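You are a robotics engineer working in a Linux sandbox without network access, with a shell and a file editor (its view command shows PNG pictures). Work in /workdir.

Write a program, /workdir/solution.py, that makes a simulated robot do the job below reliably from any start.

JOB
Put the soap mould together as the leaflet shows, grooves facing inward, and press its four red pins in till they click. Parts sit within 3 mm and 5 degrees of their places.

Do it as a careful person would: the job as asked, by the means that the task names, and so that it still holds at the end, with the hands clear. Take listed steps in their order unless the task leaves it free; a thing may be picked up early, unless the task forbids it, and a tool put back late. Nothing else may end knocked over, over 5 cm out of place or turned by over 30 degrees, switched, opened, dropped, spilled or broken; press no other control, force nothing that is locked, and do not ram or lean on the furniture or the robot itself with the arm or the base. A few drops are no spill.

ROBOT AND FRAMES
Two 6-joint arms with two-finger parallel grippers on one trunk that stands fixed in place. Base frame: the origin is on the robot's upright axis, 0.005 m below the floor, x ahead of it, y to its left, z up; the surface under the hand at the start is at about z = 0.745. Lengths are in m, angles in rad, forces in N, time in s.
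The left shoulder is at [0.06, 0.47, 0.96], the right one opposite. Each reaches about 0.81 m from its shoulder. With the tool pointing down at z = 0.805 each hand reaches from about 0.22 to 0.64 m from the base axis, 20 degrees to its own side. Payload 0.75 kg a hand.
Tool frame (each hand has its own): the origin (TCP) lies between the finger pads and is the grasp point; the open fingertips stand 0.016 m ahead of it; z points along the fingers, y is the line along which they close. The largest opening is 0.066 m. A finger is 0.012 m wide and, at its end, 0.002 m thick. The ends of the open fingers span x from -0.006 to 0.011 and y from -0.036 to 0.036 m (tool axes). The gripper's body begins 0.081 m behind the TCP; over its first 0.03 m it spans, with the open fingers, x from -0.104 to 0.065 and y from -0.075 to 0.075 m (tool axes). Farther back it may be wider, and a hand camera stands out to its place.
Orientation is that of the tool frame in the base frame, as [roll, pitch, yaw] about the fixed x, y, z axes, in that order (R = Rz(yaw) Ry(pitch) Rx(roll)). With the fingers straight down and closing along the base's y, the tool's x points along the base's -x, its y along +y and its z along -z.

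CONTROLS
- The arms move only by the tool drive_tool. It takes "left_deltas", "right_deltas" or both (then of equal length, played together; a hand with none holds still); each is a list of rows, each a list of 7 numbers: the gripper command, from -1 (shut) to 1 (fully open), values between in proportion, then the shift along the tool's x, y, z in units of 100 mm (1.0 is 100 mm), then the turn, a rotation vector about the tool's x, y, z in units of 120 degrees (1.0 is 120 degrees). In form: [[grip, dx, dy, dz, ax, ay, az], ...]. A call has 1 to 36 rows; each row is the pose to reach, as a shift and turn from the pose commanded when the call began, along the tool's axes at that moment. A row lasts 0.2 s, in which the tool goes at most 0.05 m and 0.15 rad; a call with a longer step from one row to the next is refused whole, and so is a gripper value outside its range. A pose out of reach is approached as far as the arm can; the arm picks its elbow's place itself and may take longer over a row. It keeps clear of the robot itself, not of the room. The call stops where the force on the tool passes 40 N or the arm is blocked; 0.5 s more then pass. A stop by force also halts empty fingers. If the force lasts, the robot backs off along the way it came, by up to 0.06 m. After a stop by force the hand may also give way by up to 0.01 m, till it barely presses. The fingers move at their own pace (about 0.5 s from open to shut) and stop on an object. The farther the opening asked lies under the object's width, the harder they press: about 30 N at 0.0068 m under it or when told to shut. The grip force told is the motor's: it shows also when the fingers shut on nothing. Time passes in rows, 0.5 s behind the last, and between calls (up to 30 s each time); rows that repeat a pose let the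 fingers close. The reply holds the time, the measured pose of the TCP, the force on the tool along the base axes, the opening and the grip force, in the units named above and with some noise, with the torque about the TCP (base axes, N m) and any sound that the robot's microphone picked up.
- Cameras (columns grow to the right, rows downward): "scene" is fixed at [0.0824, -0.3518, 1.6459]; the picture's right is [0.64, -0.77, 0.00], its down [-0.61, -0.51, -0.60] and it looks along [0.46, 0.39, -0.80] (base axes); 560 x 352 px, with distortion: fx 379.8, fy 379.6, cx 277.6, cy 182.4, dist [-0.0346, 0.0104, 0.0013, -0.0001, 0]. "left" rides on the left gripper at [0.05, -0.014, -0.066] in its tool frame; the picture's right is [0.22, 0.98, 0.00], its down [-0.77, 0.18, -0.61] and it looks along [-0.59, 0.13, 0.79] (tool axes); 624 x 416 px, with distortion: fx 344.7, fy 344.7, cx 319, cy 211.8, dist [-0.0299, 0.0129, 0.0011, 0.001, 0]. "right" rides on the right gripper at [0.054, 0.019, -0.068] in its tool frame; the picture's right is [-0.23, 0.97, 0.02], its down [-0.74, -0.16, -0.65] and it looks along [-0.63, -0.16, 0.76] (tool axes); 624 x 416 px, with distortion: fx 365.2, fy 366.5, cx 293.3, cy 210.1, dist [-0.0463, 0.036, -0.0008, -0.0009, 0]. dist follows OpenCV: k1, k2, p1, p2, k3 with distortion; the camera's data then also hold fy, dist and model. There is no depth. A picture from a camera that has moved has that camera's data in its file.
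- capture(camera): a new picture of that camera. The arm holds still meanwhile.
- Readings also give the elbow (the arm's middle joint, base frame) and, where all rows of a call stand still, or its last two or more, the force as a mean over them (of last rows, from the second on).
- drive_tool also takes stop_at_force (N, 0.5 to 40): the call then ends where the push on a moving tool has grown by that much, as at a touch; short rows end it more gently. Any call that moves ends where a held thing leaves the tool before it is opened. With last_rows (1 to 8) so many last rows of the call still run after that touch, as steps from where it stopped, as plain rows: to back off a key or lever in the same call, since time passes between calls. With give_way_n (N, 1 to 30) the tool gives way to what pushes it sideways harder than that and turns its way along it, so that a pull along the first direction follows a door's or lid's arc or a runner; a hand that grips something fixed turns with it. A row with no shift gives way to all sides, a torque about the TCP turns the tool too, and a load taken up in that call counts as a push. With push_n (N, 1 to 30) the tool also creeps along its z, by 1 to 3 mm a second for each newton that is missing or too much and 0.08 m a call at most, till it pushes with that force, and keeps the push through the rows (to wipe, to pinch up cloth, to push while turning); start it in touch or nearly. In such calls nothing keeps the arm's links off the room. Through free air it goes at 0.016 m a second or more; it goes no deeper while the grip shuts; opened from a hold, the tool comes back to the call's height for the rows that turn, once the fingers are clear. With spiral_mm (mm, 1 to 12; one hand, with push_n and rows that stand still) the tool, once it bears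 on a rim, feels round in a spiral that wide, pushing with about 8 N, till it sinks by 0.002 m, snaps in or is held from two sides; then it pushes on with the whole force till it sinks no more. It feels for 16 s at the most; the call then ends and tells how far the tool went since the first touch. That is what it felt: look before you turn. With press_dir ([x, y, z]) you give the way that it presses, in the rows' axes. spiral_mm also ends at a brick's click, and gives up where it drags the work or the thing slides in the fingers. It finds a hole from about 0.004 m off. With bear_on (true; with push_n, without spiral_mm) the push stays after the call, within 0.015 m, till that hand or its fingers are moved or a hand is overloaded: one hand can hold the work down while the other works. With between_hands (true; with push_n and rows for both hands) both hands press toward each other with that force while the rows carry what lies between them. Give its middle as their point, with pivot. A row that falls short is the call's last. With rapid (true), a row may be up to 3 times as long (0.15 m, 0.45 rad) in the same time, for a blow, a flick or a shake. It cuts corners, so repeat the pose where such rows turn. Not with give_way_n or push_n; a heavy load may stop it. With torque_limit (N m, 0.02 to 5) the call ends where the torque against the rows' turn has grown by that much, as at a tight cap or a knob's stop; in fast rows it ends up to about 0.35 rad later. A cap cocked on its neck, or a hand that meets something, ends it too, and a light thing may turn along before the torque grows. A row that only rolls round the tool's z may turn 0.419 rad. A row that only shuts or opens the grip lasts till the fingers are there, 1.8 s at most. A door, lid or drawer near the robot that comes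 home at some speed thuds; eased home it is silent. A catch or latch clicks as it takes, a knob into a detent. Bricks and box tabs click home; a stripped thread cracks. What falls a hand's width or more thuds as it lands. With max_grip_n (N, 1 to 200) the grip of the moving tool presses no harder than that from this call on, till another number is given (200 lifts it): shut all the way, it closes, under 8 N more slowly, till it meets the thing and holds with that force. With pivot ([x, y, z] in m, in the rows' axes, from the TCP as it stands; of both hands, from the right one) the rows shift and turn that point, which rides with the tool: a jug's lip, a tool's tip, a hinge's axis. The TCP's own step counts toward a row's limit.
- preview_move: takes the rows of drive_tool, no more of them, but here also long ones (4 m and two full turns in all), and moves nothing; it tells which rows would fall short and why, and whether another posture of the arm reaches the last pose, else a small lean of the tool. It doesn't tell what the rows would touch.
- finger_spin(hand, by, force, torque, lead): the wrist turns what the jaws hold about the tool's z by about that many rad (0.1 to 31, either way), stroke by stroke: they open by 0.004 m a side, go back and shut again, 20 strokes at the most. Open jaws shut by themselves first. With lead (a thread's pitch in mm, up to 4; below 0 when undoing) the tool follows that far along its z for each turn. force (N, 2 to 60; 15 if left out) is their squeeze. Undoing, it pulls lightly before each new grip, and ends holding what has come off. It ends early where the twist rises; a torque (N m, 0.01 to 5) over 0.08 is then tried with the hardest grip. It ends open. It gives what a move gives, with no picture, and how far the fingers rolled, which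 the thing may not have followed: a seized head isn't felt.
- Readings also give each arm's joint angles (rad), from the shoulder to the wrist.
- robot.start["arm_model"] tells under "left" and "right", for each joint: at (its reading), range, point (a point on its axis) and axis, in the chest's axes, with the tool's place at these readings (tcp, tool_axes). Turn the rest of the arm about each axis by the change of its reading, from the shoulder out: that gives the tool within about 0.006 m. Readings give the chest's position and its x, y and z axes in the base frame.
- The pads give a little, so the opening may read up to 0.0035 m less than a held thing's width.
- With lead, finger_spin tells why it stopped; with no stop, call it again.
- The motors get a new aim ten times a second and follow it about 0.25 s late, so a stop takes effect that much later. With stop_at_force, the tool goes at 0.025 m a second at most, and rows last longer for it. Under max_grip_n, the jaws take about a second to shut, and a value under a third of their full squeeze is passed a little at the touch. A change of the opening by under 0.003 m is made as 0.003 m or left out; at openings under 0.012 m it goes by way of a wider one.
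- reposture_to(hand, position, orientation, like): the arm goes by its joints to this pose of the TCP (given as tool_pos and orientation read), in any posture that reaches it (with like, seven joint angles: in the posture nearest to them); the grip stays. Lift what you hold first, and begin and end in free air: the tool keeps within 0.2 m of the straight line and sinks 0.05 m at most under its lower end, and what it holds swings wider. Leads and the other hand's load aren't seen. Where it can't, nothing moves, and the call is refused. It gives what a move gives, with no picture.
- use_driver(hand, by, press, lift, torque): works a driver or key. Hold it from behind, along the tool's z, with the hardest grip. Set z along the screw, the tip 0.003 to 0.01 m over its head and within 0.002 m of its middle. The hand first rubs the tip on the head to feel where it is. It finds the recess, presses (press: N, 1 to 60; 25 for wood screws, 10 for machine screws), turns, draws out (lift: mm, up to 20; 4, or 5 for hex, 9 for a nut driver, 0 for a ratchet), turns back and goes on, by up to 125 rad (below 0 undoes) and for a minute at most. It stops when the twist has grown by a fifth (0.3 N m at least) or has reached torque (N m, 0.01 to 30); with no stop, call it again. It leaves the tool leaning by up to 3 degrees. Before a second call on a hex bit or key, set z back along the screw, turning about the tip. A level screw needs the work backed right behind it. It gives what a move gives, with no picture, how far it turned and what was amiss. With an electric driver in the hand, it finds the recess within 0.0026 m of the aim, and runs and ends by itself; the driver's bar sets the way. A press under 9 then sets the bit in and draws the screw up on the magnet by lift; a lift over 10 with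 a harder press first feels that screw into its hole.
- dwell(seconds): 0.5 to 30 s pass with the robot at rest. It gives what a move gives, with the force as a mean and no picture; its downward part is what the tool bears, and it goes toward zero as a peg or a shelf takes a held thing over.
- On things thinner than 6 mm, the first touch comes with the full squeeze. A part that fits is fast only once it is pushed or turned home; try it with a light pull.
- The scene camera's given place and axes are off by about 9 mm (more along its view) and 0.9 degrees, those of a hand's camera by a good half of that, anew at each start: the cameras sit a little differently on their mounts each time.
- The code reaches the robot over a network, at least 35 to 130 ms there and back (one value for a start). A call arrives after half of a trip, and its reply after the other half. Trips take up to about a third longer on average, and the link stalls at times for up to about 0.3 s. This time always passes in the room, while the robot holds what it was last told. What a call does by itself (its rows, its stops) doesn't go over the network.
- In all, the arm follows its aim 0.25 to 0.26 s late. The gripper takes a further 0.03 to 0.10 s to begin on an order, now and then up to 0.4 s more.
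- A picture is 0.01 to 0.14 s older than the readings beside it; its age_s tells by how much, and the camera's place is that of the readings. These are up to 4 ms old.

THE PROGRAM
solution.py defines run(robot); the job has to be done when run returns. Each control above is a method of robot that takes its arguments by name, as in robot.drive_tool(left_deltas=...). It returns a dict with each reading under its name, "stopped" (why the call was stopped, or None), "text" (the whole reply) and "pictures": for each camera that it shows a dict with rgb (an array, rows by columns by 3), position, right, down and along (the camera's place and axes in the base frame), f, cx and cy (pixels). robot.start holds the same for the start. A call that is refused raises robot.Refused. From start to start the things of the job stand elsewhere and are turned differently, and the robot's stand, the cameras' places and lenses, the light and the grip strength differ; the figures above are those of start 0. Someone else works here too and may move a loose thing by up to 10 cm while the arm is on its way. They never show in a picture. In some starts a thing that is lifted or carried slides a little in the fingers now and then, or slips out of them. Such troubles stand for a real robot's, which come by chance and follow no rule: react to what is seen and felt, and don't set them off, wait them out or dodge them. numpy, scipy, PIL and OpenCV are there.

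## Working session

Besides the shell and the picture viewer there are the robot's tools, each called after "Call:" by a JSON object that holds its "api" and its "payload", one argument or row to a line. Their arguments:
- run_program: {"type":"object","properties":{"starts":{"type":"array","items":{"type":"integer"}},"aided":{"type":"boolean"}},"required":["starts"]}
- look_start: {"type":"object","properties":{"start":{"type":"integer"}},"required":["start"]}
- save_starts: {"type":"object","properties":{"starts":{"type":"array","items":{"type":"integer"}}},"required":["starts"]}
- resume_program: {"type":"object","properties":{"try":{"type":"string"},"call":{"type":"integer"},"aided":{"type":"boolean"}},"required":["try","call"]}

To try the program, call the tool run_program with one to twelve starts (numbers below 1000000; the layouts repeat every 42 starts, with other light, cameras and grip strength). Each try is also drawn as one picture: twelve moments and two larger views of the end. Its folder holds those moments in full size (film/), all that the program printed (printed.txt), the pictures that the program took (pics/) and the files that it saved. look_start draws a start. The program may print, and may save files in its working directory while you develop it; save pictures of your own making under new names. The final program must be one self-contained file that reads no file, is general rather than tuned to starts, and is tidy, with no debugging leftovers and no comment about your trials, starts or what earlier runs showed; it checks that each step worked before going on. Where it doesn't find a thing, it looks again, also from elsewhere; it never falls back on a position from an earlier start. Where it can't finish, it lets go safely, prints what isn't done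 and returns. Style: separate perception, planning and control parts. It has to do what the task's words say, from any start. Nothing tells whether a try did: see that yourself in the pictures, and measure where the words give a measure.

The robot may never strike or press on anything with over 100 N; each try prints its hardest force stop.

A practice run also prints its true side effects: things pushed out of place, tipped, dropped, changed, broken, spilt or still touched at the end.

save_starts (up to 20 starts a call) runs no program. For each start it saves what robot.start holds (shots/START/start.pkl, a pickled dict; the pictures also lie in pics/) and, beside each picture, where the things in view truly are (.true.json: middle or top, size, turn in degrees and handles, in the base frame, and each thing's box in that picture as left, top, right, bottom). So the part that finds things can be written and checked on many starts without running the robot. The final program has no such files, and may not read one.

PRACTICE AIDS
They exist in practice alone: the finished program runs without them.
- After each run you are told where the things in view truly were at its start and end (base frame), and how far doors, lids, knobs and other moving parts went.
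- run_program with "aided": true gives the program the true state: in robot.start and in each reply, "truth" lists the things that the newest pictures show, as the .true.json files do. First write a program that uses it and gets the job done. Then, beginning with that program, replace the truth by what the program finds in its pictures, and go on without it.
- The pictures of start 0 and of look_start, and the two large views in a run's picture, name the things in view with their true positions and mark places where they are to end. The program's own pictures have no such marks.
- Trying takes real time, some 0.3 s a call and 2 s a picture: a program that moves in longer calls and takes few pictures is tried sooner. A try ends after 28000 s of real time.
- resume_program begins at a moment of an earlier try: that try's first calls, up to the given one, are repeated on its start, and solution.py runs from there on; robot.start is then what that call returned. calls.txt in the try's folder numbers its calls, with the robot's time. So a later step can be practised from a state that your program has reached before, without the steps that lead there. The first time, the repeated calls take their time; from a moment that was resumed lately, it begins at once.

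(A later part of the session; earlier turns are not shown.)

```bash
cd /workdir && wc -l src/* && cat src/i_driver.py
```

```text
   112 src/a_geometry.py
   122 src/b_robot.py
   307 src/c_parts.py
   291 src/d_vision.py
   323 src/e_finding.py
   130 src/f_tracking.py
   158 src/g_planning.py
   325 src/h_routes.py
   201 src/i_driver.py
   292 src/j_skills.py
   145 src/k_job.py
  2406 total
# ==================================================================================================
# Control: driving the soft arms. A joint moves only once its command leads it by more than its
# play. Pure shifts are carried out precisely; turns are not, and very small ones are left out.
# ==================================================================================================

ROW_SHIFT, ROW_TURN = 0.1, 120 * DEG  # the units of drive_tool
LEAST_TURN = 0.011
FREE_PACE, LOADED_PACE, SLOW_PACE = (0.042, 0.13), (0.036, 0.12), (0.012, 0.06)  # most in one row
JOINT_GRAIN = np.array([0.6, 0.8, 1.0, 1.2, 1.2, 1.2]) * 1e-3  # the least motion that shows
SAG = np.array([0, -10, 5, 2, -5, 0]) * 1e-3  # the lead that bears the arm's weight
PLAY = np.array([4.2, 27.5, 6.3, 2.3, 2.3, 3.0]) * 1e-3  # the shoulder's is per metre of reach
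STIFFNESS = np.array([130, 300, 280, 60, 60, 40])  # N m per rad
EASE = np.array([0.6, 0.85, 0.5, 0, 0, 0])  # the share of its play by which an idle joint may be led
DRAG_DOWN, WALL_WEIGHT = 2.3, 0.9  # N, as they show at the wrist


def read_joints(reading, side):
    """Joint angles that agree with the tool's reading and, where that is coarse, with their own."""
    tcp = frame(Rotation.from_euler("xyz", reading[f"{side}_orientation"]).as_matrix(),
                np.subtract(reading[f"{side}_tool_pos"], SHOULDER[side]))
    joints = solve_joints(tcp)
    misfit = np.copysign(np.delete(reading[f"{side}_joint angles"], 2), joints) - joints
    slopes = (solve_joints(nudge(tcp, 1e-6 * np.eye(6)[3:])) - joints) / 1e-6
    return joints + np.linalg.solve(slopes @ slopes.T + np.eye(3), slopes @ misfit) @ slopes


def play(joints):
    return PLAY * [1, length(link_frames(joints)[3][:2, 3]), 1, 1, 1, 1]


class Driver:
    """Turns joint paths into rows for drive_tool, and keeps the arms' models up to date."""

    def __init__(self, robot):
        self.robot, self.arms = robot, []
        for side in SIDES:
            tool = shift(*SHOULDER[side]) @ link_frames(read_joints(robot.start, side))[-1]
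            picture = robot.capture(camera=side)["pictures"][side]
            self.arms.append(Arm(side, inverse(tool) @ camera_pose(picture), picture))
        self.push, self.clicks = {}, 0
        self.take_in(robot.start)
        self.command = {arm: arm.joints - SAG for arm in self.arms}
        self.jaws = {arm: FULL_OPENING for arm in self.arms}

    def take_in(self, reading):
        self.reading = {key: value for key, value in reading.items() if key != "pictures"}  #DBG
        self.clicks += "click" in reading.get("text", "").lower()
        for arm in self.arms:
            arm.joints, arm.opening = read_joints(reading, arm.side), reading[f"{arm.side}_opening"]
            wrist = apply(arm.tool(), [0, 0, -WRIST_TO_TCP])
            wrench = np.r_[reading[f"{arm.side}_ft_force"], reading[f"{arm.side}_wrist_torque"]]
            torque = -arm.jacobian(wrist)[:, 1] @ wrench
            self.push[arm] = torque / length(wrist[:2] - arm.mount[:2, 3]) - DRAG_DOWN
            if arm.load:
                arm.load.pose = arm.tool() @ arm.hold
                self.push[arm] += WALL_WEIGHT * ("wall" in arm.load.kind)

    def capture(self, arm=None):
        name = arm.side if arm else "scene"
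        return View(self.robot.capture(camera=name)["pictures"][name], self.arms, arm)

    def send(self, arm, commands):
        """Plays joint commands, one to a row; tells whether all of them ran."""
        start, stopped = arm.joints, False
        for first in range(0, len(commands), 36):
            origin = link_frames(self.command[arm] + SAG)[-1]
            poses = link_frames(np.array(commands[first:first + 36]) + SAG)[-1]
            rows = offset(inverse(origin) @ poses, np.eye(4))
            for row, previous in zip(rows, [np.zeros(6), *rows]):
                if length(row[3:] - previous[3:]) < LEAST_TURN:
                    row[3:] = previous[3:]
            grip = np.full(len(rows), np.clip(2 * self.jaws[arm] / FULL_OPENING - 1, -1, 1))
            deltas = np.c_[grip, rows[:, :3] / ROW_SHIFT, rows[:, 3:] / ROW_TURN]
            reply = self.robot.drive_tool(**{f"{arm.side}_deltas": deltas.tolist()})
            self.take_in(reply)
            self.command[arm] = solve_joints(origin @ nudge(np.eye(4), rows[-1])) - SAG
            if stopped := bool(reply["stopped"]):
                break
        if stopped or self.push[arm] < 1.5:
            self.reckon_command(arm, start, [*commands[:-1], self.command[arm]])
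        for hand in self.arms:
            if hand.load and hand.opening < EMPTY_OPENING:
                raise Setback(f"the {hand.load.kind} slipped out of the {hand.side} hand")
        return not stopped

    def reckon_command(self, arm, start, commands):
        """Renews the record of the command from where the joints are and which way they came."""
        expected, width, motion = start, play(arm.joints), arm.joints - start
        for command in commands:
            expected = np.clip(expected, command - width, command + width)
        unforeseen = (expected == start) & (np.abs(motion) > 1.5 * JOINT_GRAIN)
        lead = np.where(unforeseen, np.sign(motion) * width, commands[-1] - expected)
        self.command[arm] = arm.joints + lead

    def rows(self, arm, commands, pace):
        """Thins a path of joint commands out to as few rows as the pace allows."""
        commands = joint_path([self.command[arm], *commands], 0.008)
        poses = link_frames(commands)[-1]
        steps = offset(poses[1:], poses[:-1])
        time = np.r_[0, np.cumsum((length(steps.reshape(-1, 2, 3)) / pace).max(1))]
        count = int(time[-1]) + 1
        return [*commands[np.searchsorted(time, np.arange(1, count) * time[-1] / count)], commands[-1]]

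    def transit(self, arm, way):
        rows = self.rows(arm, way[1:], LOADED_PACE if arm.load else FREE_PACE)
        if not self.send(arm, rows + rows[-1:]) or travel(arm.joints, way[-1]) > 0.25:
            raise Setback(f"the {arm.side} arm was stopped on its way")

    def glide(self, arm, goal, pace=SLOW_PACE):
        """Takes up the joints' play, then moves the tool along a straight line."""
        twist = offset(goal, arm.tool())
        count = int(max(length(twist[:3]) / pace[0], length(twist[3:]) / pace[1])) + 1
        path = arm.solve(nudge(arm.tool(), np.linspace(0, twist, count + 1)))
        if joint_margin(path).min() < min(joint_margin(arm.joints) - 0.02, -0.08):
            raise Setback(f"the {arm.side} arm cannot reach that far")
        commands, reached = [self.command[arm]], arm.joints
        for joints in path[1:]:
            moving = np.abs(joints - reached) > JOINT_GRAIN
            lead = np.sign(joints - reached) * play(joints)
            for aim in (reached, joints) if len(commands) == 1 else (joints,):
                commands.append(np.where(moving, aim + lead, commands[-1]))
            reached = np.where(moving, joints, reached)
        return self.send(arm, joint_path(commands, 0.14)[1:])

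    def best_shift(self, arm, slopes, wanted, guess):
        """The pure shift of the command that does most of what is wanted, and what it leaves undone."""
        joints_per_shift = np.linalg.inv(arm.jacobian(arm.tool()[:3, 3]))[:, :3]
        widths = np.outer((0.8, 1.15), play(arm.joints))[:, None]
        slack = np.clip(self.command[arm] - arm.joints, -play(arm.joints), play(arm.joints))
        present = self.command[arm] - arm.joints + slack * (widths / play(arm.joints) - 1)
        for reach, step in ((0.008, 0.0008), (0.0012, 0.0002)):
            shifts = guess + grid(*[span(reach, step)] * 3)
            leads = present + shifts @ joints_per_shift.T
            left = wanted - (leads - np.clip(leads, -widths, widths)) @ slopes.T
            shrug = np.maximum(widths - leads, 0)[0, :, 1]  # the shoulder is best kept ready to sink
            best = np.argmin((left ** 2).sum(2).mean(0) + length(shifts) / 0.04 + shrug / 0.012)
            guess = shifts[best]
        return guess, left[:, best].mean(0)

    def best_command(self, arm, slopes, wanted):
        """The command that does what is wanted with the fewest joints, reversed as little as may be."""
        present, width, options = self.command[arm] - arm.joints, play(arm.joints), []
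        for used in grid(*[(0, 1)] * 6):
            columns = slopes * used
            change = np.linalg.solve(columns.T @ columns + np.eye(6) / 0.1 ** 2, columns.T @ wanted)
            scatter = 0.3 * JOINT_GRAIN ** 2 + (0.08 * (np.sign(change) * width - present)) ** 2
            cost = np.sum((columns @ change - wanted) ** 2) + (columns ** 2 @ scatter).sum()
            options.append((cost, change))
        change = min(options, key=lambda option: option[0])[1]
        at_ease = np.clip(present, -EASE * width, EASE * width)
        return arm.joints + np.where(change != 0, change + np.sign(change) * width, at_ease)

    def trim(self, arm, points, misses, weights, may_turn=True):
        """Makes up small misses of points that ride with the tool, if it can by a pure shift."""
        slopes = np.vstack([weight @ arm.jacobian(point)[:3] for point, weight in zip(points, weights)])
        wanted = (weights @ misses[..., None]).ravel()
        step, left = self.best_shift(arm, slopes, wanted, misses.mean(0))
        if not may_turn or np.abs(left).max() < 0.9:
            note("   shift", step / MM, left)  #DBG
            return self.shift_by(arm, step)
        command = self.best_command(arm, slopes, wanted)
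        poses = link_frames(np.array([self.command[arm], command]))[-1]
        rows = self.rows(arm, [command], FREE_PACE)
        if length(offset(*poses)[3:]) < 1.5 * LEAST_TURN:  # so go by a detour within the shoulder's play
            detour = 1.5 * np.copysign(play(arm.joints), arm.joints - command) * np.eye(6)[1]
            rows = [command + detour, command]
        note("   turn", (command - self.command[arm]) * 1e3, len(rows))  #DBG
        return self.send(arm, rows)

    def shift_by(self, arm, step):
        steps = np.linspace(0, step, int(length(step) / 0.005) + 2)[1:]
        pose = link_frames(self.command[arm] + SAG)[-1]
        return self.send(arm, solve_joints(shift(*steps.T) @ pose) - SAG)

    def settle(self, arm, goal, marks, tolerances, riding=np.eye(4), tries=5):
        """Trims a frame that rides with the tool to a goal, till its marks are within tolerances."""
        weights = goal[:3, :3].T / np.array(tolerances)[..., None]
        for attempt in range(tries + 1):
            points, patience = apply(arm.tool() @ riding, marks), 1 + 0.5 * attempt / max(tries, 1)
            misses = apply(goal, marks) - points
            note("  settle", misses[:2] @ goal[:3, :3] / MM, self.push[arm])  #DBG
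            if np.abs(weights @ misses[..., None]).max() < patience:
                return True
            if attempt < tries:
                self.trim(arm, points, misses, weights / patience)
        return False

    def press(self, arm, point, force):
        """Leans a point that rides with the tool straight down, with about this force."""
        bend = -force * arm.jacobian(point)[2] / STIFFNESS
        command = arm.joints + bend + np.clip(bend / 0.005, -1, 1) * play(arm.joints)
        rows = self.rows(arm, [command], (0.005, 0.025))
        return self.send(arm, rows + rows[-1:])

    def drag(self, arm, goal):
        """Commands a pose, however far the tool trails it."""
        return self.send(arm, self.rows(arm, [arm.solve(goal)], (0.003, 0.02)))

    def set_jaws(self, arm, opening, rows=2):
        self.jaws[arm] = opening
        self.send(arm, [self.command[arm]] * rows)
```

```bash
cd /workdir && cat src/j_skills.py
```

```text
# ==================================================================================================
# Control: looking, picking and handing over
# ==================================================================================================

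TIP_AND_PALM = np.array([[0, 0, 0.01], [0, 0, -0.05], [0.06, 0, 0.01]])  # marks to steer a hand by


class Skills:
    def __init__(self, driver, bench):
        self.driver, self.bench = driver, bench

    def go(self, arm, posture):
        """Takes an arm to a posture through free air, sending the other one to rest if need be."""
        other = self.bench.other(arm)
        crowded = gap_between(arm.balls(posture, loaded=True), other.balls()) < ELBOW_ROOM
        way = None if crowded and not other.load else plan_transit(self.bench, arm, posture)
        if way is None and not other.load and (away := plan_transit(self.bench, other, REST)) is not None:
            self.driver.transit(other, away)
            way = plan_transit(self.bench, arm, posture)
        if way is None:
            raise Setback(f"the {arm.side} arm finds no free way")
        self.driver.transit(arm, way)

    def look(self, arm, target, distance, earlier=()):
        self.driver.jaws[arm] = FULL_OPENING
        self.go(arm, plan_look(self.bench, arm, target, distance, earlier))
        return self.driver.capture(arm)

    def reach(self, arm, goal, tolerance):
        """Takes the open hand straight to a pose, to within a tolerance across its fingers."""
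        tolerances = np.array([[2, 1, 2], [9, 4, 9], [9, 3, 9]]) * tolerance
        if not self.driver.glide(arm, goal) or self.driver.push[arm] > 5:
            raise Setback(f"the {arm.side} hand met something")
        self.driver.settle(arm, goal, TIP_AND_PALM, tolerances, tries=3)

    def rise(self, arm, height=HOVER):
        self.driver.glide(arm, shift(z=height) @ arm.tool())

    def grip(self, arm, part, width):
        self.driver.set_jaws(arm, 0, rows=4)
        note(" grip", arm.opening / MM, width / MM, self.driver.reading[f"{arm.side}_gripper_force"])  #DBG
        if not max(width - 0.0055, EMPTY_OPENING) < arm.opening < width + 0.003:
            self.driver.set_jaws(arm, max(width, arm.opening) + 0.012)
            raise Setback(f"the {arm.side} hand missed the {part.kind}")
        arm.load, arm.hold = part, inverse(arm.tool()) @ part.pose

    def release(self, arm, room):
        arm.load = None
        self.driver.set_jaws(arm, min(arm.opening + room, FULL_OPENING), rows=3)

    def pick(self, arm, part, grasp):
        driver, bench = self.driver, self.bench
        variant = pick_variants(part)[0][pick_costs(bench, arm, part, grasp[None]).argmin()]
        overview = self.look(arm, part.middle, 0.15 + 0.3 * part.size[0])
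        if not track_part([overview], bench, part):
            raise Setback(f"the {part.kind} is not where it was")
        self.go(arm, arm.solve(shift(z=HOVER) @ part.pose @ variant @ grasp.poses))
        close_up = driver.capture(arm)
        if not track_part([overview, close_up], bench, part) or belied([close_up], bench, [part]):
            raise Setback(f"the {part.kind} has been moved")
        goal = part.pose @ variant @ grasp.poses
        driver.jaws[arm] = pick_openings(bench, part, goal[None], grasp.widths[None])[0][0]
        goal = shift(z=max(bench.table - lowest_tip(goal, driver.jaws[arm]) - 0.5 * MM, 0)) @ goal
        self.reach(arm, shift(z=0.03) @ goal, 1.2 * MM)
        self.reach(arm, goal, 0.8 * MM)
        self.grip(arm, part, grasp.widths)
        arm.hold = arm.hold @ variant
        self.rise(arm, HOVER + 0.01)

    def hand_over(self, giver, grasp):
        driver, bench = self.driver, self.bench
        taker, part = bench.other(giver), giver.load
        driver.jaws[taker] = FULL_OPENING
        self.go(giver, giver.solve(plan_meeting(bench, giver, grasp) @ inverse(giver.hold)))
        self.go(taker, plan_watch(bench, taker, [giver.joints]))
        views = [driver.capture(taker), driver.capture(giver)]
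        find_load(views, bench, giver, carried=True)
        self.go(taker, taker.solve(part.pose @ grasp.poses @ shift(z=-HOVER)))
        views.append(driver.capture(taker))
        found = find_load(views, bench, giver)
        keep("hold", views, part, bench.parts)  #DBG
        if not found:
            raise Setback(f"the {part.kind} cannot be made out in the {giver.side} hand")
        goal = part.pose @ grasp.poses
        driver.jaws[taker] = grasp.widths + 0.014
        try:
            self.reach(taker, goal @ shift(z=-0.03), 2 * MM)
            self.reach(taker, goal, 0.8 * MM)
            self.grip(taker, part, grasp.widths)
            self.release(giver, 0.018)
        finally:
            idle = giver if taker.load else taker
            driver.glide(idle, idle.tool() @ shift(z=-HOVER), LOADED_PACE)

    def put_down(self, arm):
        driver, goal = self.driver, plan_put_down(self.bench, arm)
        self.go(arm, arm.solve(shift(z=HOVER + 0.02) @ goal))
        for height in np.arange(0.045, -0.011, -0.005):
            if not driver.glide(arm, shift(z=height) @ goal) or driver.push[arm] > 2.5:
                break
        self.release(arm, 0.02)
        self.rise(arm)

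    def draw_base(self, arm, tool, hook, distance):
        """Hooks the shut fingers behind the liner and draws the base toward the robot."""
        driver, base = self.driver, self.bench.base
        way, fingers = -base.pose[:3, 1], finger_points(0, np.linspace(FINGERTIP, 0, 17)).reshape(-1, 3)
        low = apply(inverse(base.pose) @ tool, fingers) - hook
        slack = low[low[:, 2] < LINER[2] * MM, 1].min()
        driver.jaws[arm] = 0
        self.go(arm, arm.solve(shift(z=HOVER) @ tool))
        self.reach(arm, shift(z=0.01) @ tool, 1.5 * MM)
        driver.glide(arm, shift(z=-0.004) @ tool)
        for aim in np.arange(0.004, slack + distance + 0.04, 0.004):
            ran = driver.drag(arm, shift(*aim * way) @ shift(z=-0.008) @ tool)
            moved = arm.tool()[:3, 3] - tool[:3, 3]
            note(" drag", aim / MM, moved @ base.pose[:3, :3] / MM, np.array(driver.reading[f"{arm.side}_ft_force"]))  #DBG
            if not ran or moved @ way > slack + distance - 0.003:
                break
        base.pose = drawn(base, hook, moved @ way - slack)
        self.rise(arm)


# ==================================================================================================
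# Control: setting a part into its seat while the other hand's camera watches
# ==================================================================================================

OVER, UNDER = 0.0025, 0.003  # how far over a gate a part is lined up, and how far under it is then sent
STEP_DOWN = 0.004  # so little that a part which is caught bears only a few newtons


class Fitting:
    """One hand's work of setting its load into a seat."""

    def __init__(self, skills, arm, index):
        self.skills, self.driver, self.bench = skills, skills.driver, skills.bench
        self.arm, self.part, self.index = arm, arm.load, index
        self.gate = GATES[self.part.kind][0]  # the next one
        self.aside = np.zeros(2)  # how far off its place the part is aimed, along the seat's axes
        self.variant = self.choose_variant()

    def choose_variant(self):
        held = Grasps(inverse(self.arm.hold)[None], np.array([self.arm.opening + 0.002]), None)
        costs = place_costs(self.bench, self.arm, self.part, self.index, held, 0.03)
        if not np.isfinite(costs.min()):
            raise Setback(f"the {self.part.kind} has slid too far in the fingers")
        return seat_variants(self.part)[0][costs.argmin()]

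    @property
    def level(self):
        return self.gate[0] * MM * self.part.scale

    def goal(self, height):
        """Where the part should be at a height over its seat."""
        berth = self.bench.berth(self.part.kind, self.index, self.gate)
        return berth @ shift(*self.aside, height) @ self.variant

    def heights(self):
        """How far the part's leading points are over their places."""
        marks = self.part.marks[:-1]
        return (apply(self.part.pose, marks) - apply(self.goal(0), marks))[:, 2]

    def is_through(self):
        return self.heights().max() < self.level - 0.0012

    def watch(self, carried=False):
        views = [self.driver.capture(arm) for arm in self.bench.arms]
        hidden = self.part.kind == "pin" and self.gate != GATES["pin"][0]
        found = hidden or find_load(views, self.bench, self.arm, carried)
        keep("watch", views, self.part, self.bench.parts)  #DBG
        if not found:
            raise Setback(f"the {self.part.kind} cannot be made out in the {self.arm.side} hand")
        track_mould(views, self.bench, self.arm)
        note(" AT", self.level / MM, (apply(self.part.pose, self.part.marks) - apply(self.goal(0), self.part.marks)) @ (self.goal(0) @ inverse(self.variant))[:3, :3] / MM, "push", self.driver.push[self.arm])  #DBG
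        keep("watch", views, self.part, self.bench.parts)  #DBG

    def move_to(self, height):
        self.driver.glide(self.arm, self.goal(height) @ inverse(self.arm.hold))
        self.watch()

    def approach(self):
        arm, watcher = self.arm, self.bench.other(self.arm)
        heights = self.level + OVER, 0, HOVER + 0.015
        postures = [arm.solve(self.goal(height) @ inverse(arm.hold)) for height in heights]
        self.skills.go(arm, postures[-1])
        self.driver.jaws[watcher] = FULL_OPENING
        self.skills.go(watcher, plan_watch(self.bench, watcher, postures))
        self.watch(carried=True)
        self.variant = self.choose_variant()
        self.move_to(self.level + 0.012)

    def tolerances(self, leeway):
        return np.array([[0.55, 0.45, leeway]] * (len(self.part.marks) - 1) + [[2, 1.2, 9]]) * MM

    def steer(self, height, tries, leeway=1.6, slack=1.0):
        """Trims the part to its place at a height, give or take a leeway (in mm) up and down."""
        tolerances = slack * self.tolerances(leeway)
        return self.driver.settle(self.arm, self.goal(height), self.part.marks, tolerances, self.arm.hold, tries)

    def lower(self, height, step=STEP_DOWN):
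        """Steers the part down by pure shifts, as far as it goes freely."""
        marks, top = self.part.marks, self.heights().mean()
        for aim in np.linspace(top, height, int(np.ceil(max(top - height, 0) / step)) + 1)[1:]:
            points, goal = apply(self.part.pose, marks), self.goal(aim)
            weights = goal[:3, :3].T / self.tolerances(1.2)[..., None]
            self.driver.trim(self.arm, points, apply(goal, marks) - points, weights, may_turn=False)
            if self.heights().mean() > aim + 0.002 and self.driver.push[self.arm] > 2:
                break

    def line_up(self, height, leeway=1.6):
        if self.heights().mean() > height + STEP_DOWN:
            self.steer(self.heights().mean(), 3, leeway, slack=1.5)
        self.lower(height)
        for attempt in range(4):
            self.watch()
            if attempt == 3 or self.steer(height, 0, leeway, slack=1 + 0.2 * attempt):
                break
            self.steer(height, 5, leeway)

    def feel(self, proper, actual):
        """Slides the part, which bears lightly on a rim, toward the opening at one of its crossings."""
        seat = self.bench.seat_pose(self.part.kind, self.index) @ shift(z=self.level) @ self.variant
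        mark = apply(inverse(seat), proper)
        way = unit((actual - apply(self.part.pose, mark)) * [1, 1, 0])
        for _ in range(8):
            note("  feel", (actual - apply(self.part.pose, mark)) / MM, self.driver.push[self.arm])  #DBG
            if self.is_through() or (actual - apply(self.part.pose, mark)) @ way < -0.2 * MM:
                break
            self.driver.shift_by(self.arm, 1.2 * MM * way)
        self.watch()

    def pass_gate(self):
        for attempt in range(10):
            if self.gate[1] == "base" and "wall" in self.part.kind:
                self.aside = np.array([0, -0.7 - 0.3 * attempt]) * MM
            else:
                self.aside = 0.15 * MM * attempt * np.array([np.cos(2.4 * attempt), np.sin(2.4 * attempt)])
            self.line_up(self.level + OVER)
            self.lower(self.level - UNDER, 2 * STEP_DOWN)
            self.watch()
            for crossing in self.bench.crossings(self.part.kind, self.index, self.gate)[::1 - attempt % 2 * 2]:
                if not self.is_through():
                    note("CAUGHT", self.part.kind, self.index, self.gate, self.heights() / MM)  #DBG
                    checkpoint(self.skills.job, "caught")  #DBG
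                    self.feel(*crossing)
            if self.is_through():
                note("THROUGH", self.part.kind, self.index, self.gate, "attempt", attempt)  #DBG
                self.aside = np.zeros(2)
                return
            self.move_to(self.level + 0.008)
        raise Setback(f"the {self.part.kind} does not go in")

    def set_down(self):
        self.line_up(1.0 * MM, leeway=1.0)
        if self.heights().min() > 0.004:
            raise Setback(f"the {self.part.kind} does not go down")
        if self.heights().min() > 1.0 * MM:
            self.lower(self.heights().mean() - self.heights().min() + 0.3 * MM)

    def click_in(self):
        clicks = self.driver.clicks
        for force in (8, 14, 20, 26, 32):
            self.driver.press(self.arm, self.part.middle, force)
            note(" press", force, self.driver.push[self.arm], self.height() / MM, np.array(self.driver.reading[f"{self.arm.side}_ft_force"]))  #DBG
            if self.driver.clicks > clicks:
                break
        self.driver.press(self.arm, self.part.middle, -1)

    def inspect(self):
        """Measures where the part has come to rest, now that it has been let go."""
        part, bench = self.part, self.bench
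        part.pose, part.seat, part.checked = part.pose @ inverse(self.variant), self.index, False
        views = [self.driver.capture(arm) for arm in bench.arms]
        follow(views, bench, [part], 0.004)
        result = track_mould(views, bench)
        note("PLACED", part.kind, self.index, result.quality(part), bench.misses(part) / MM)  #DBG
        keep("placed", views, part, bench.parts)  #DBG
        part.checked = True

    def perform(self):
        self.approach()
        checkpoint(self.skills.job, "over")  #DBG
        for self.gate in GATES[self.part.kind]:
            self.pass_gate()
        if self.part.kind == "pin":
            self.click_in()
        else:
            self.set_down()
        self.skills.release(self.arm, 0.026 if self.part.kind == "long wall" else 0.014)
        self.skills.rise(self.arm)
        self.driver.set_jaws(self.arm, FULL_OPENING, rows=1)
        self.inspect()
```

```bash
cd /workdir && cat src/k_job.py src/c_parts.py
```

```text
# ==================================================================================================
# The job
# ==================================================================================================

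NOMINAL_TABLE = 0.745
MOST_STEPS = 120
SURVEYS = (((0.28, 0.02), (0.34, 0.24), (0.56, 0.22), (0.47, 0.35), (0.6, 0.44), (0.38, 0.46)),
           ((0.36, 0.08), (0.22, 0.16), (0.26, 0.38), (0.5, 0.56), (0.7, 0.5), (0.68, 0.3), (0.45, 0.2)))


class Job:
    def __init__(self, robot):
        self.driver = Driver(robot)
        self.bench = Bench(self.driver.arms, NOMINAL_TABLE)
        self.skills = Skills(self.driver, self.bench)
        self.skills.job = self  #DBG
        self.upset = False

    def locate_base(self):
        bench, views = self.bench, [self.driver.capture()]
        for arm in bench.arms:
            self.skills.go(arm, REST)
        base = find_base(views + [self.driver.capture()], bench.table)
        for x, y in ((0.46, 0.06), (0.46, -0.06), (0.46, 0.2), (0.46, -0.2), (0.36, 0.01)):
            if base is None:
                arm = bench.arms[y < 0]
                base = find_base([self.skills.look(arm, np.array([x, y, bench.table]), 0.42)], bench.table)
                self.skills.go(arm, REST)
        if base is None:
            raise Setback("the mould's base is not to be seen")
        bench.base = base

    def calibrate_arms(self):
        bench, views = self.bench, []
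        for arm in bench.arms:
            for posture in plan_calibration(bench, arm, 11):
                self.skills.go(arm, posture)
                views.append(self.driver.capture(arm))
            self.skills.go(arm, REST)
        self.cal = calibrate(bench.arms, bench.base, views)
        bench.table = bench.base.pose[2, 3]
        bench.parts = [bench.base, find_leaflet(self.cal + [self.driver.capture()], bench)]

    def relocate_mould(self):
        bench, views = self.bench, []
        for distance, arm in itertools.product((0.36, 0.44), bench.arms):
            if not arm.load:
                views.append(self.skills.look(arm, bench.base.middle, distance, views))
                if len(views) > 1 and find_mould(views, bench):
                    return views
        raise Setback("the mould is not to be found")

    def take_stock(self, views):
        """Looks over the table for the loose things, and again from elsewhere if any are lacking."""
        bench = self.bench
        for targets in SURVEYS:
            for arm, sign in zip(bench.arms, (1, -1)):
                for x, y in targets:
                    views.append(self.skills.look(arm, np.array([x, sign * y, bench.table]), 0.35))
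                self.skills.go(arm, REST)
            self.survey = views  #DBG
            bench.outline = find_outline(views, bench.table)
            find_stock(views, bench)
            sure = all(part.quality > GOOD for part in bench.loose)
            if sure and not any(lacking(bench, kind) for kind in (*SEATS, "block")):
                break

    def draw_base_near(self):
        home = self.bench.base.pose
        for _ in range(3):
            plan = plan_draw(self.bench, home)
            if plan is None:
                break
            self.skills.draw_base(*plan)
            self.relocate_mould()

    def open_seats(self):
        taken = [(part.kind, part.seat) for part in self.bench.parts]
        return [(kind, k) for kind, seats in SEATS.items() for k in range(len(seats)) if (kind, k) not in taken]

    def advance(self):
        """Takes the next step toward filling one of the seats whose turn it is."""
        bench, skills, route = self.bench, self.skills, Route(np.inf)
        seats = self.open_seats()
        kind, loads = seats[0][0], [arm.load for arm in bench.arms if arm.load]
        for index in [index for each, index in seats if each == kind]:
            for part in loads or [part for part in bench.parts if part.kind == kind and part.seat is None]:
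                found = plan_route(bench, part, index, 2, route.cost)
                route = found if found.part else route
            if route.part and "long" in kind:
                break
        note("ROUTE", harness.rdesc(route))  #DBG
        if not route.part:
            raise Setback(f"no way to put in a {kind}")
        arm, grasp = route.holds[0]
        if not loads:
            skills.pick(arm, route.part, grasp)
        elif len(route.holds) > 1:
            skills.hand_over(arm, route.holds[1][1])
        else:
            Fitting(skills, arm, route.index).perform()

    def work(self):
        if self.bench.outline is None:
            self.locate_base()
            self.calibrate_arms()
            self.take_stock([])
            checkpoint(self, "survey")  #DBG
        self.cal = self.survey = None
        if len(self.bench.loose) == len(self.bench.parts) - 2:
            self.draw_base_near()
        for _ in range(MOST_STEPS):
            if not self.open_seats() or self.bench.setbacks > 2:
                break
            try:
                if self.bench.setbacks and self.upset:
                    self.recover()
                self.upset, before = False, len(self.open_seats())
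                self.advance()
                self.bench.setbacks *= len(self.open_seats()) >= before
                checkpoint(self, f"step{14 - len(self.open_seats())}")  #DBG
            except Setback as setback:
                print("Setback:", setback)
                note("SETBACK", setback)  #DBG
                self.upset = True
                self.bench.setbacks += 1
                checkpoint(self, "setback")  #DBG

    def recover(self):
        """Gets the hands clear after a setback, and looks at things anew."""
        bench, skills = self.bench, self.skills
        for arm in bench.arms:
            if arm.load and arm.opening < EMPTY_OPENING:
                bench.parts.remove(arm.load)
                arm.load = None
        for arm in bench.arms:
            if bench.clearance(*arm.balls(loaded=True)) < ELBOW_ROOM:
                skills.rise(arm)
        views = self.relocate_mould()
        if not any(arm.load for arm in bench.arms):
            self.take_stock(views)


def run(robot):
    Job(robot).work()
# ==================================================================================================
# Models: the kit. Measures are in mm; all of them scale together by a factor that is measured.
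# A flat part has x along it, z up and its origin under its middle; a wall's grooves face +y.
# A pin has its origin at its point and z toward its head.
# ==================================================================================================

BOARD, LINER = (287.4, 222.3, 16.75), (212.0, 148.6, 3.9)
CORNER_X, CORNER_Y = 114.0, 82.3  # the pins' holes
WALL_THICKNESS, WALL_HEIGHT = 15.3, 41.8
NOTCH_WIDTH, NOTCH_DEPTH = 17.15, 21.5
GROOVE_WIDTH, GROOVE_DEPTH = 4.4, 3.83
LONG_GROOVES, SHORT_GROOVES = (-64.5, -21.5, 21.5, 64.5), (-25.4, 25.4)
DIVIDER_THICKNESS, DIVIDER_HEIGHT, SLOT_WIDTH, SLOT_DEPTH = 3.0, 36.9, 3.6, 19.3
PIN_LENGTH, PIN_RADIUS, HEAD_LENGTH, HEAD_RADIUS = 70.0, 3.55, 18.3, 9.55
PIN_SLOPE = (HEAD_RADIUS - PIN_RADIUS) / (PIN_LENGTH - HEAD_LENGTH)  # of a pin that lies flat
PIN_RIMS = ((1.8, 0.0, "steel", -90, -20),  # radius, z, material, how the faces below and above it slope
            (9.2, 52.0, "red", -90, 0), (9.55, 67.0, "red", 0, 45), (6.6, 70.0, "red", 45, 90))
BLOCK, HOLDER = (172.3, 34.3, 32.0), (176.3, 95.6, 18.6)
HOLDER_FLOOR = 8.8
LEAFLET, LEAFLET_LEAN = (460.0, 30.0, 350.0), 33 * DEG  # generous: it is only to be kept clear of

COLOURS = {"mat": (95, 140, 105), "wall": (230, 170, 105), "board": (185, 128, 90),
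           "white": (235, 235, 232), "blue": (95, 160, 215), "red": (220, 50, 60),
           "steel": (190, 185, 180), "block": (125, 90, 70), "holder": (80, 60, 52),
           "hole": (45, 30, 20)}
MATERIAL = {name: index for index, name in enumerate(COLOURS)}
UNPAINTED = -1


def edge_samples(points, tangents, weight, paint=UNPAINTED):
    """Rows of point, tangent, weight, and the material that is known to lie on the left."""
    rows = np.empty((len(points), 8))
    rows[:, :3], rows[:, 3:6], rows[:, 6], rows[:, 7] = points * MM, tangents, weight, paint
    return rows


def circle(count):
    """Radial and tangential unit vectors round the z axis."""
    spokes = turn("z", np.arange(count) * 2 * np.pi / count)
    return spokes[:, :3, 0], spokes[:, :3, 1]


class Shape:
    """A rigid shape: boxes that fill it, and sample points on its edges."""
    softness = 0.0  # how blurred its edges look

    def __init__(self):
        self.boxes = np.empty((0, 2, 3))
        self.materials = np.empty(0, int)
        self.samples = np.empty((0, 8))

    def outline(self, eye):
        """The edge samples that may show from this point of view."""
        return self.samples

    def add_box(self, low, high, material):
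        self.boxes = np.concatenate([self.boxes, np.array([[low, high]]) * MM])
        self.materials = np.append(self.materials, MATERIAL[material])
        self.low, self.high = self.boxes[:, 0].min(0), self.boxes[:, 1].max(0)

    def add_edge(self, start, end, weight, trim):
        size, along = length(end - start), unit(end - start)
        trim = min(trim, size / 2)
        count = max(1, round((size - 2 * trim) / (1.2 if size < 6 else 2 if size < 20 else 4)))
        places = trim + (np.arange(count) + 0.5) / count * (size - 2 * trim)
        self.samples = np.r_[self.samples, edge_samples(start + np.outer(places, along), along, weight)]

    def add_holes(self, centres, radius):
        radial, tangent = circle(14)
        rims = [edge_samples(c + radius * radial, tangent, 1.5, MATERIAL["hole"]) for c in centres]
        self.samples = np.vstack([self.samples, *rims])
        return self

    def add_solid(self, size, material, cuts=(), floor=0.0, trim=1.0, top=1.0, foot=0.3, upright=1.0):
        """A block less some box-shaped cuts; top, foot and upright weigh its kinds of edges."""
        low = np.array([-size[0] / 2, -size[1] / 2, floor])
        bounds = np.clip(np.reshape([(low, low + size), *cuts], (-1, 3)), low, low + size)
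        planes = [np.unique(column) for column in bounds.T]
        middles = np.stack(np.meshgrid(*[(p[1:] + p[:-1]) / 2 for p in planes], indexing="ij"), -1)
        filled = np.ones(middles.shape[:3], bool)
        for cut_low, cut_high in cuts:
            filled &= ~((middles > cut_low) & (middles < cut_high)).all(-1)
        for i, layer in enumerate(filled):
            j, k = np.nonzero(layer)
            self.add_box((planes[0][i], planes[1][j.min()], planes[2][k.min()]),
                         (planes[0][i + 1], planes[1][j.max() + 1], planes[2][k.max() + 1]), material)
        for axis in range(3):
            cells = np.moveaxis(np.pad(filled, 1), axis, 2).astype(int)
            convex = cells[1:, 1:] + cells[:-1, 1:] + cells[1:, :-1] + cells[:-1, :-1] == 1
            ends = np.argwhere(np.diff(convex, axis=2))
            ends = np.insert(ends[:, :2], axis, ends[:, 2], axis=1)
            for start, end in np.stack([planes[k][ends[:, k]] for k in range(3)], -1).reshape(-1, 2, 3):
                weight = upright if axis == 2 else foot if start[2] == floor else top
                if weight:
                    self.add_edge(start, end, weight, trim)
        return self


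class PinShape(Shape):
    """A round pin, whose outline depends on the point of view."""
    softness = 0.8 * MM

    def __init__(self):
        super().__init__()
        neck, head = PIN_LENGTH - HEAD_LENGTH, 0.95 * HEAD_RADIUS
        self.add_box((-PIN_RADIUS, -PIN_RADIUS, 0), (PIN_RADIUS, PIN_RADIUS, neck), "steel")
        self.add_box((-head, -head, neck), (head, head, PIN_LENGTH), "red")

    def outline(self, eye):
        eye, neck, up = eye / MM, PIN_LENGTH - HEAD_LENGTH, np.array([0, 0, 1.0])
        facing, rows = unit(eye * [1, 1, 0]), []
        for sign in (-1, 1):
            aside = sign * np.cross(up, facing)
            shaft = PIN_RADIUS * aside + np.outer(np.arange(6, neck - 1, 1.5), up)
            to_head, rays = (neck + HEAD_LENGTH / 2) * up - shaft, unit(eye - shaft)
            clear = length(np.cross(to_head, rays)) > 1.3 * HEAD_RADIUS
            rows.append(edge_samples(shaft[clear], sign * up, 0.5, MATERIAL["steel"]))
            flank = HEAD_RADIUS * aside + np.outer(np.arange(neck + 2, PIN_LENGTH - 3.5, 1.2), up)
            rows.append(edge_samples(flank, sign * up, 1.0, MATERIAL["red"]))
        for radius, height, material, *slopes in PIN_RIMS:
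            radial, tangent = circle(int(8 + 3.4 * radius))
            rim = radius * radial + height * up
            lower, upper = (((np.cos(slope) * radial + np.sin(slope) * up) * (eye - rim)).sum(1) > 0
                            for slope in np.radians(slopes))
            shows = (lower != upper) & ((height > neck + 2) | (radial @ facing > -0.9))
            way = np.where(upper, 1, -1)[shows, None]
            rows.append(edge_samples(rim[shows], way * tangent[shows], 1.0, MATERIAL[material]))
        return np.vstack(rows)


def wall_shape(size, corner, grooves, notch_up):
    cuts = [((x - GROOVE_WIDTH / 2, WALL_THICKNESS / 2 - GROOVE_DEPTH, -1),
             (x + GROOVE_WIDTH / 2, 99, 99)) for x in grooves]
    bottom, top = (WALL_HEIGHT - NOTCH_DEPTH, 99) if notch_up else (-1, NOTCH_DEPTH)
    cuts += [((x - NOTCH_WIDTH / 2, -99, bottom), (x + NOTCH_WIDTH / 2, 99, top))
             for x in (-corner, corner)]
    shape = Shape().add_solid((size, WALL_THICKNESS, WALL_HEIGHT), "wall", cuts)
    return shape.add_holes(grid((-corner, corner), [0], [bottom if notch_up else WALL_HEIGHT]), 4.3)


def divider_shape(size, material, slots, slots_up):
    bottom, top = (DIVIDER_HEIGHT - SLOT_DEPTH, 99) if slots_up else (-1, SLOT_DEPTH)
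    cuts = [((x - SLOT_WIDTH / 2, -99, bottom), (x + SLOT_WIDTH / 2, 99, top)) for x in slots]
    return Shape().add_solid((size, DIVIDER_THICKNESS, DIVIDER_HEIGHT), material, cuts)


SHAPES = {
    "base": Shape().add_solid(BOARD, "board", trim=8, top=0.6, foot=0.25, upright=0)
                   .add_solid(LINER, "white", floor=BOARD[2], trim=3, foot=0, upright=0)
                   .add_holes(grid((-CORNER_X, CORNER_X), (-CORNER_Y, CORNER_Y), [BOARD[2]]), 4.0),
    "long wall": wall_shape(270.0, CORNER_X, LONG_GROOVES, True),
    "short wall": wall_shape(206.5, CORNER_Y, SHORT_GROOVES, False),
    "long divider": divider_shape(218.2, "white", LONG_GROOVES, True),
    "short divider": divider_shape(154.9, "blue", SHORT_GROOVES, False),
    "pin": PinShape(),
    "block": Shape().add_solid(BLOCK, "block", trim=4, upright=0)
                    .add_holes(grid(LONG_GROOVES, [0], [BLOCK[2]]), 4.15),
    "holder": Shape().add_solid(HOLDER, "holder", trim=4, top=0.5, foot=0.15, upright=0),
    "leaflet": Shape().add_solid(LEAFLET, "white", top=0, foot=0, upright=0),
}


def seat(x, y, z, degrees=0):
    return shift(x * MM, y * MM, z * MM) @ turn("z", degrees * DEG)


# Where the parts belong on the base, in the leaflet's order. The base's +y points away from the robot.
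SEATS = {
    "long wall": [seat(0, CORNER_Y, BOARD[2], 180), seat(0, -CORNER_Y, BOARD[2])],
    "short wall": [seat(CORNER_X, 0, BOARD[2], 90), seat(-CORNER_X, 0, BOARD[2], -90)],
    "pin": [seat(x, y, BOARD[2] + WALL_HEIGHT + HEAD_LENGTH - PIN_LENGTH)
            for y in (CORNER_Y, -CORNER_Y) for x in (-CORNER_X, CORNER_X)],
    "long divider": [seat(0, y, BOARD[2] + LINER[2]) for y in SHORT_GROOVES[::-1]],
    "short divider": [seat(x, 0, BOARD[2] + LINER[2], 90) for x in LONG_GROOVES],
}
# The heights over its seat at which each kind has to slip into, or past, the parts of another kind.
LAP, SHAFT, WELL = WALL_HEIGHT - NOTCH_DEPTH, PIN_LENGTH - HEAD_LENGTH, WALL_HEIGHT - LINER[2]
GATES = {
    "long wall": ((LINER[2], "base"),),
    "short wall": ((WALL_HEIGHT, "long wall"), (LAP, "long wall"), (LINER[2], "base")),
    "pin": ((SHAFT, "short wall"), (SHAFT - NOTCH_DEPTH, "long wall"), (SHAFT - WALL_HEIGHT, "base")),
    "long divider": ((WELL, "short wall"),),
    "short divider": ((WELL, "long wall"), (DIVIDER_HEIGHT - SLOT_DEPTH, "long divider")),
}


class Part:
    """One thing on the table, where it is believed to be."""

    def __init__(self, kind, pose, scale):
        self.kind, self.pose, self.scale = kind, pose, scale
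        self.seat = None  # its index in SEATS once it is in the mould
        self.checked = False  # whether it has been seen to sit there properly
        self.quality = 1.0  # of the fit by which it was found

    @property
    def shape(self):
        return SHAPES[self.kind]

    @property
    def size(self):
        return (self.shape.high - self.shape.low) * self.scale

    @property
    def middle(self):
        return apply(self.pose, [0, 0, self.size[2] / 2])

    @property
    def marks(self):
        """The points, in its own frame, by which its place is judged: the leading ones, then its top."""
        x, _, z = self.size
        ends = [[0, 0, 0]] if self.kind == "pin" else [[-x / 2, 0, 0], [x / 2, 0, 0]]
        return np.array(ends + [[0, 0, z]])

    def balls(self):
        """Balls (x, y, z, radius) that roughly fill the part, in its own frame."""
        x, y, z = self.size
        if self.kind == "pin":
            shaft = [[0, 0, h, PIN_RADIUS] for h in range(3, 52, 8)]
            head = [0, 0, PIN_LENGTH - HEAD_LENGTH / 2, HEAD_RADIUS]
            return np.array(shaft + [head]) * MM * self.scale
        radius = min(y, z) / 2
        rows = [np.linspace(radius, side - radius, int((side - 2 * radius) / 0.014 + 1.9))
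                for side in (x, y, z)]
        return grid(*rows, [radius]) - [x / 2, y / 2, 0, 0]

    def gap_to(self, other):
        balls = self.balls()
        return (other.distance(apply(self.pose, balls[:, :3])) - balls[:, 3]).min()

    def distance(self, points):
        """Signed distance of points from the part, leaving out its notches and grooves."""
        local = apply(inverse(self.pose), points) / self.scale
        shape = self.shape
        boxes = shape.boxes if len(shape.boxes) <= 2 else [(shape.low, shape.high)]
        return np.minimum.reduce([box_distance(local, *box) for box in boxes]) * self.scale


class Bench:
    """The robot's arms, the table and the things on it."""

    def __init__(self, arms, table):
        self.arms, self.table = arms, table
        self.base, self.parts = None, []
        self.outline = None  # of the table's top
        self.setbacks, self.dice = 0, np.random.default_rng(0)

    def other(self, arm):
        return self.arms[arm is self.arms[0]]

    @property
    def mould(self):
        return [self.base] + [part for part in self.parts if part.seat is not None]

    @property
    def resting(self):
        return [part for part in self.parts if all(part is not arm.load for arm in self.arms)]

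    @property
    def loose(self):
        return [part for part in self.resting if part.seat is None and part.kind not in ("base", "leaflet")]

    def whim(self, count):
        """Random costs, growing with the setbacks in a row, so that a plan that failed isn't repeated."""
        return self.setbacks * self.dice.random(count)

    def inset(self, point):
        """How far a point lies inside the table's outline."""
        return cv2.pointPolygonTest(self.outline, (float(point[0]), float(point[1])), True)

    def seat_pose(self, kind, index):
        local = SEATS[kind][index]
        return self.base.pose @ frame(local[:3, :3], local[:3, 3] * self.base.scale)

    def misses(self, part):
        """How far a seated part's marks are off their places, along the seat's axes."""
        return apply(inverse(self.seat_pose(part.kind, part.seat)) @ part.pose, part.marks) - part.marks

    def crossings(self, kind, index, gate):
        """Where a seat meets the parts at one of its gates: the points as they should be and as they are."""
        seat, (height, mate_kind), pairs = self.seat_pose(kind, index), gate, []
        for mate in self.mould[1:]:
            home = self.seat_pose(mate.kind, mate.seat)
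            along, across, up = apply(inverse(home) @ seat, [0, 0, height * MM * mate.scale])
            if mate.kind == mate_kind and (kind != "pin" or abs(across) < 0.01):
                pairs.append([apply(pose, [along, 0, up]) for pose in (home, mate.pose)])
        return np.reshape(pairs, (-1, 2, 3))

    def berth(self, kind, index, gate):
        """A seat's pose, moved with the parts that it meets at one of its gates."""
        seat, pairs = self.seat_pose(kind, index), self.crossings(kind, index, gate)[..., :2]
        if not len(pairs):
            return seat
        (proper, actual), lines = pairs.mean(0), (pairs[-1] - pairs[0]) @ [1, 1j]
        return shift(*actual) @ turn("z", np.angle(lines[1] * lines[0].conj())) @ shift(*-proper) @ seat

    def clearance(self, centres, radii, ignore=(), table=True):
        """How far each set of balls stays from the furniture and the resting things."""
        gaps = np.minimum(centres[..., 2] - self.table if table else 1.0, box_distance(centres, *PLATFORM))
        for part in self.resting:
            if part not in ignore:
                corners = apply(part.pose, grid(*zip(part.shape.low, part.shape.high)) * part.scale)
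                low, high = corners.min(0) - 0.08, corners.max(0) + 0.08
                near = (centres[..., 2] < high[2]) & (centres[..., 0] > low[0])
                near &= (centres[..., 1] > low[1]) & (centres[..., 1] < high[1])
                gaps[near] = np.minimum(gaps[near], part.distance(centres[near]))
        return (gaps - radii).min(-1)
```

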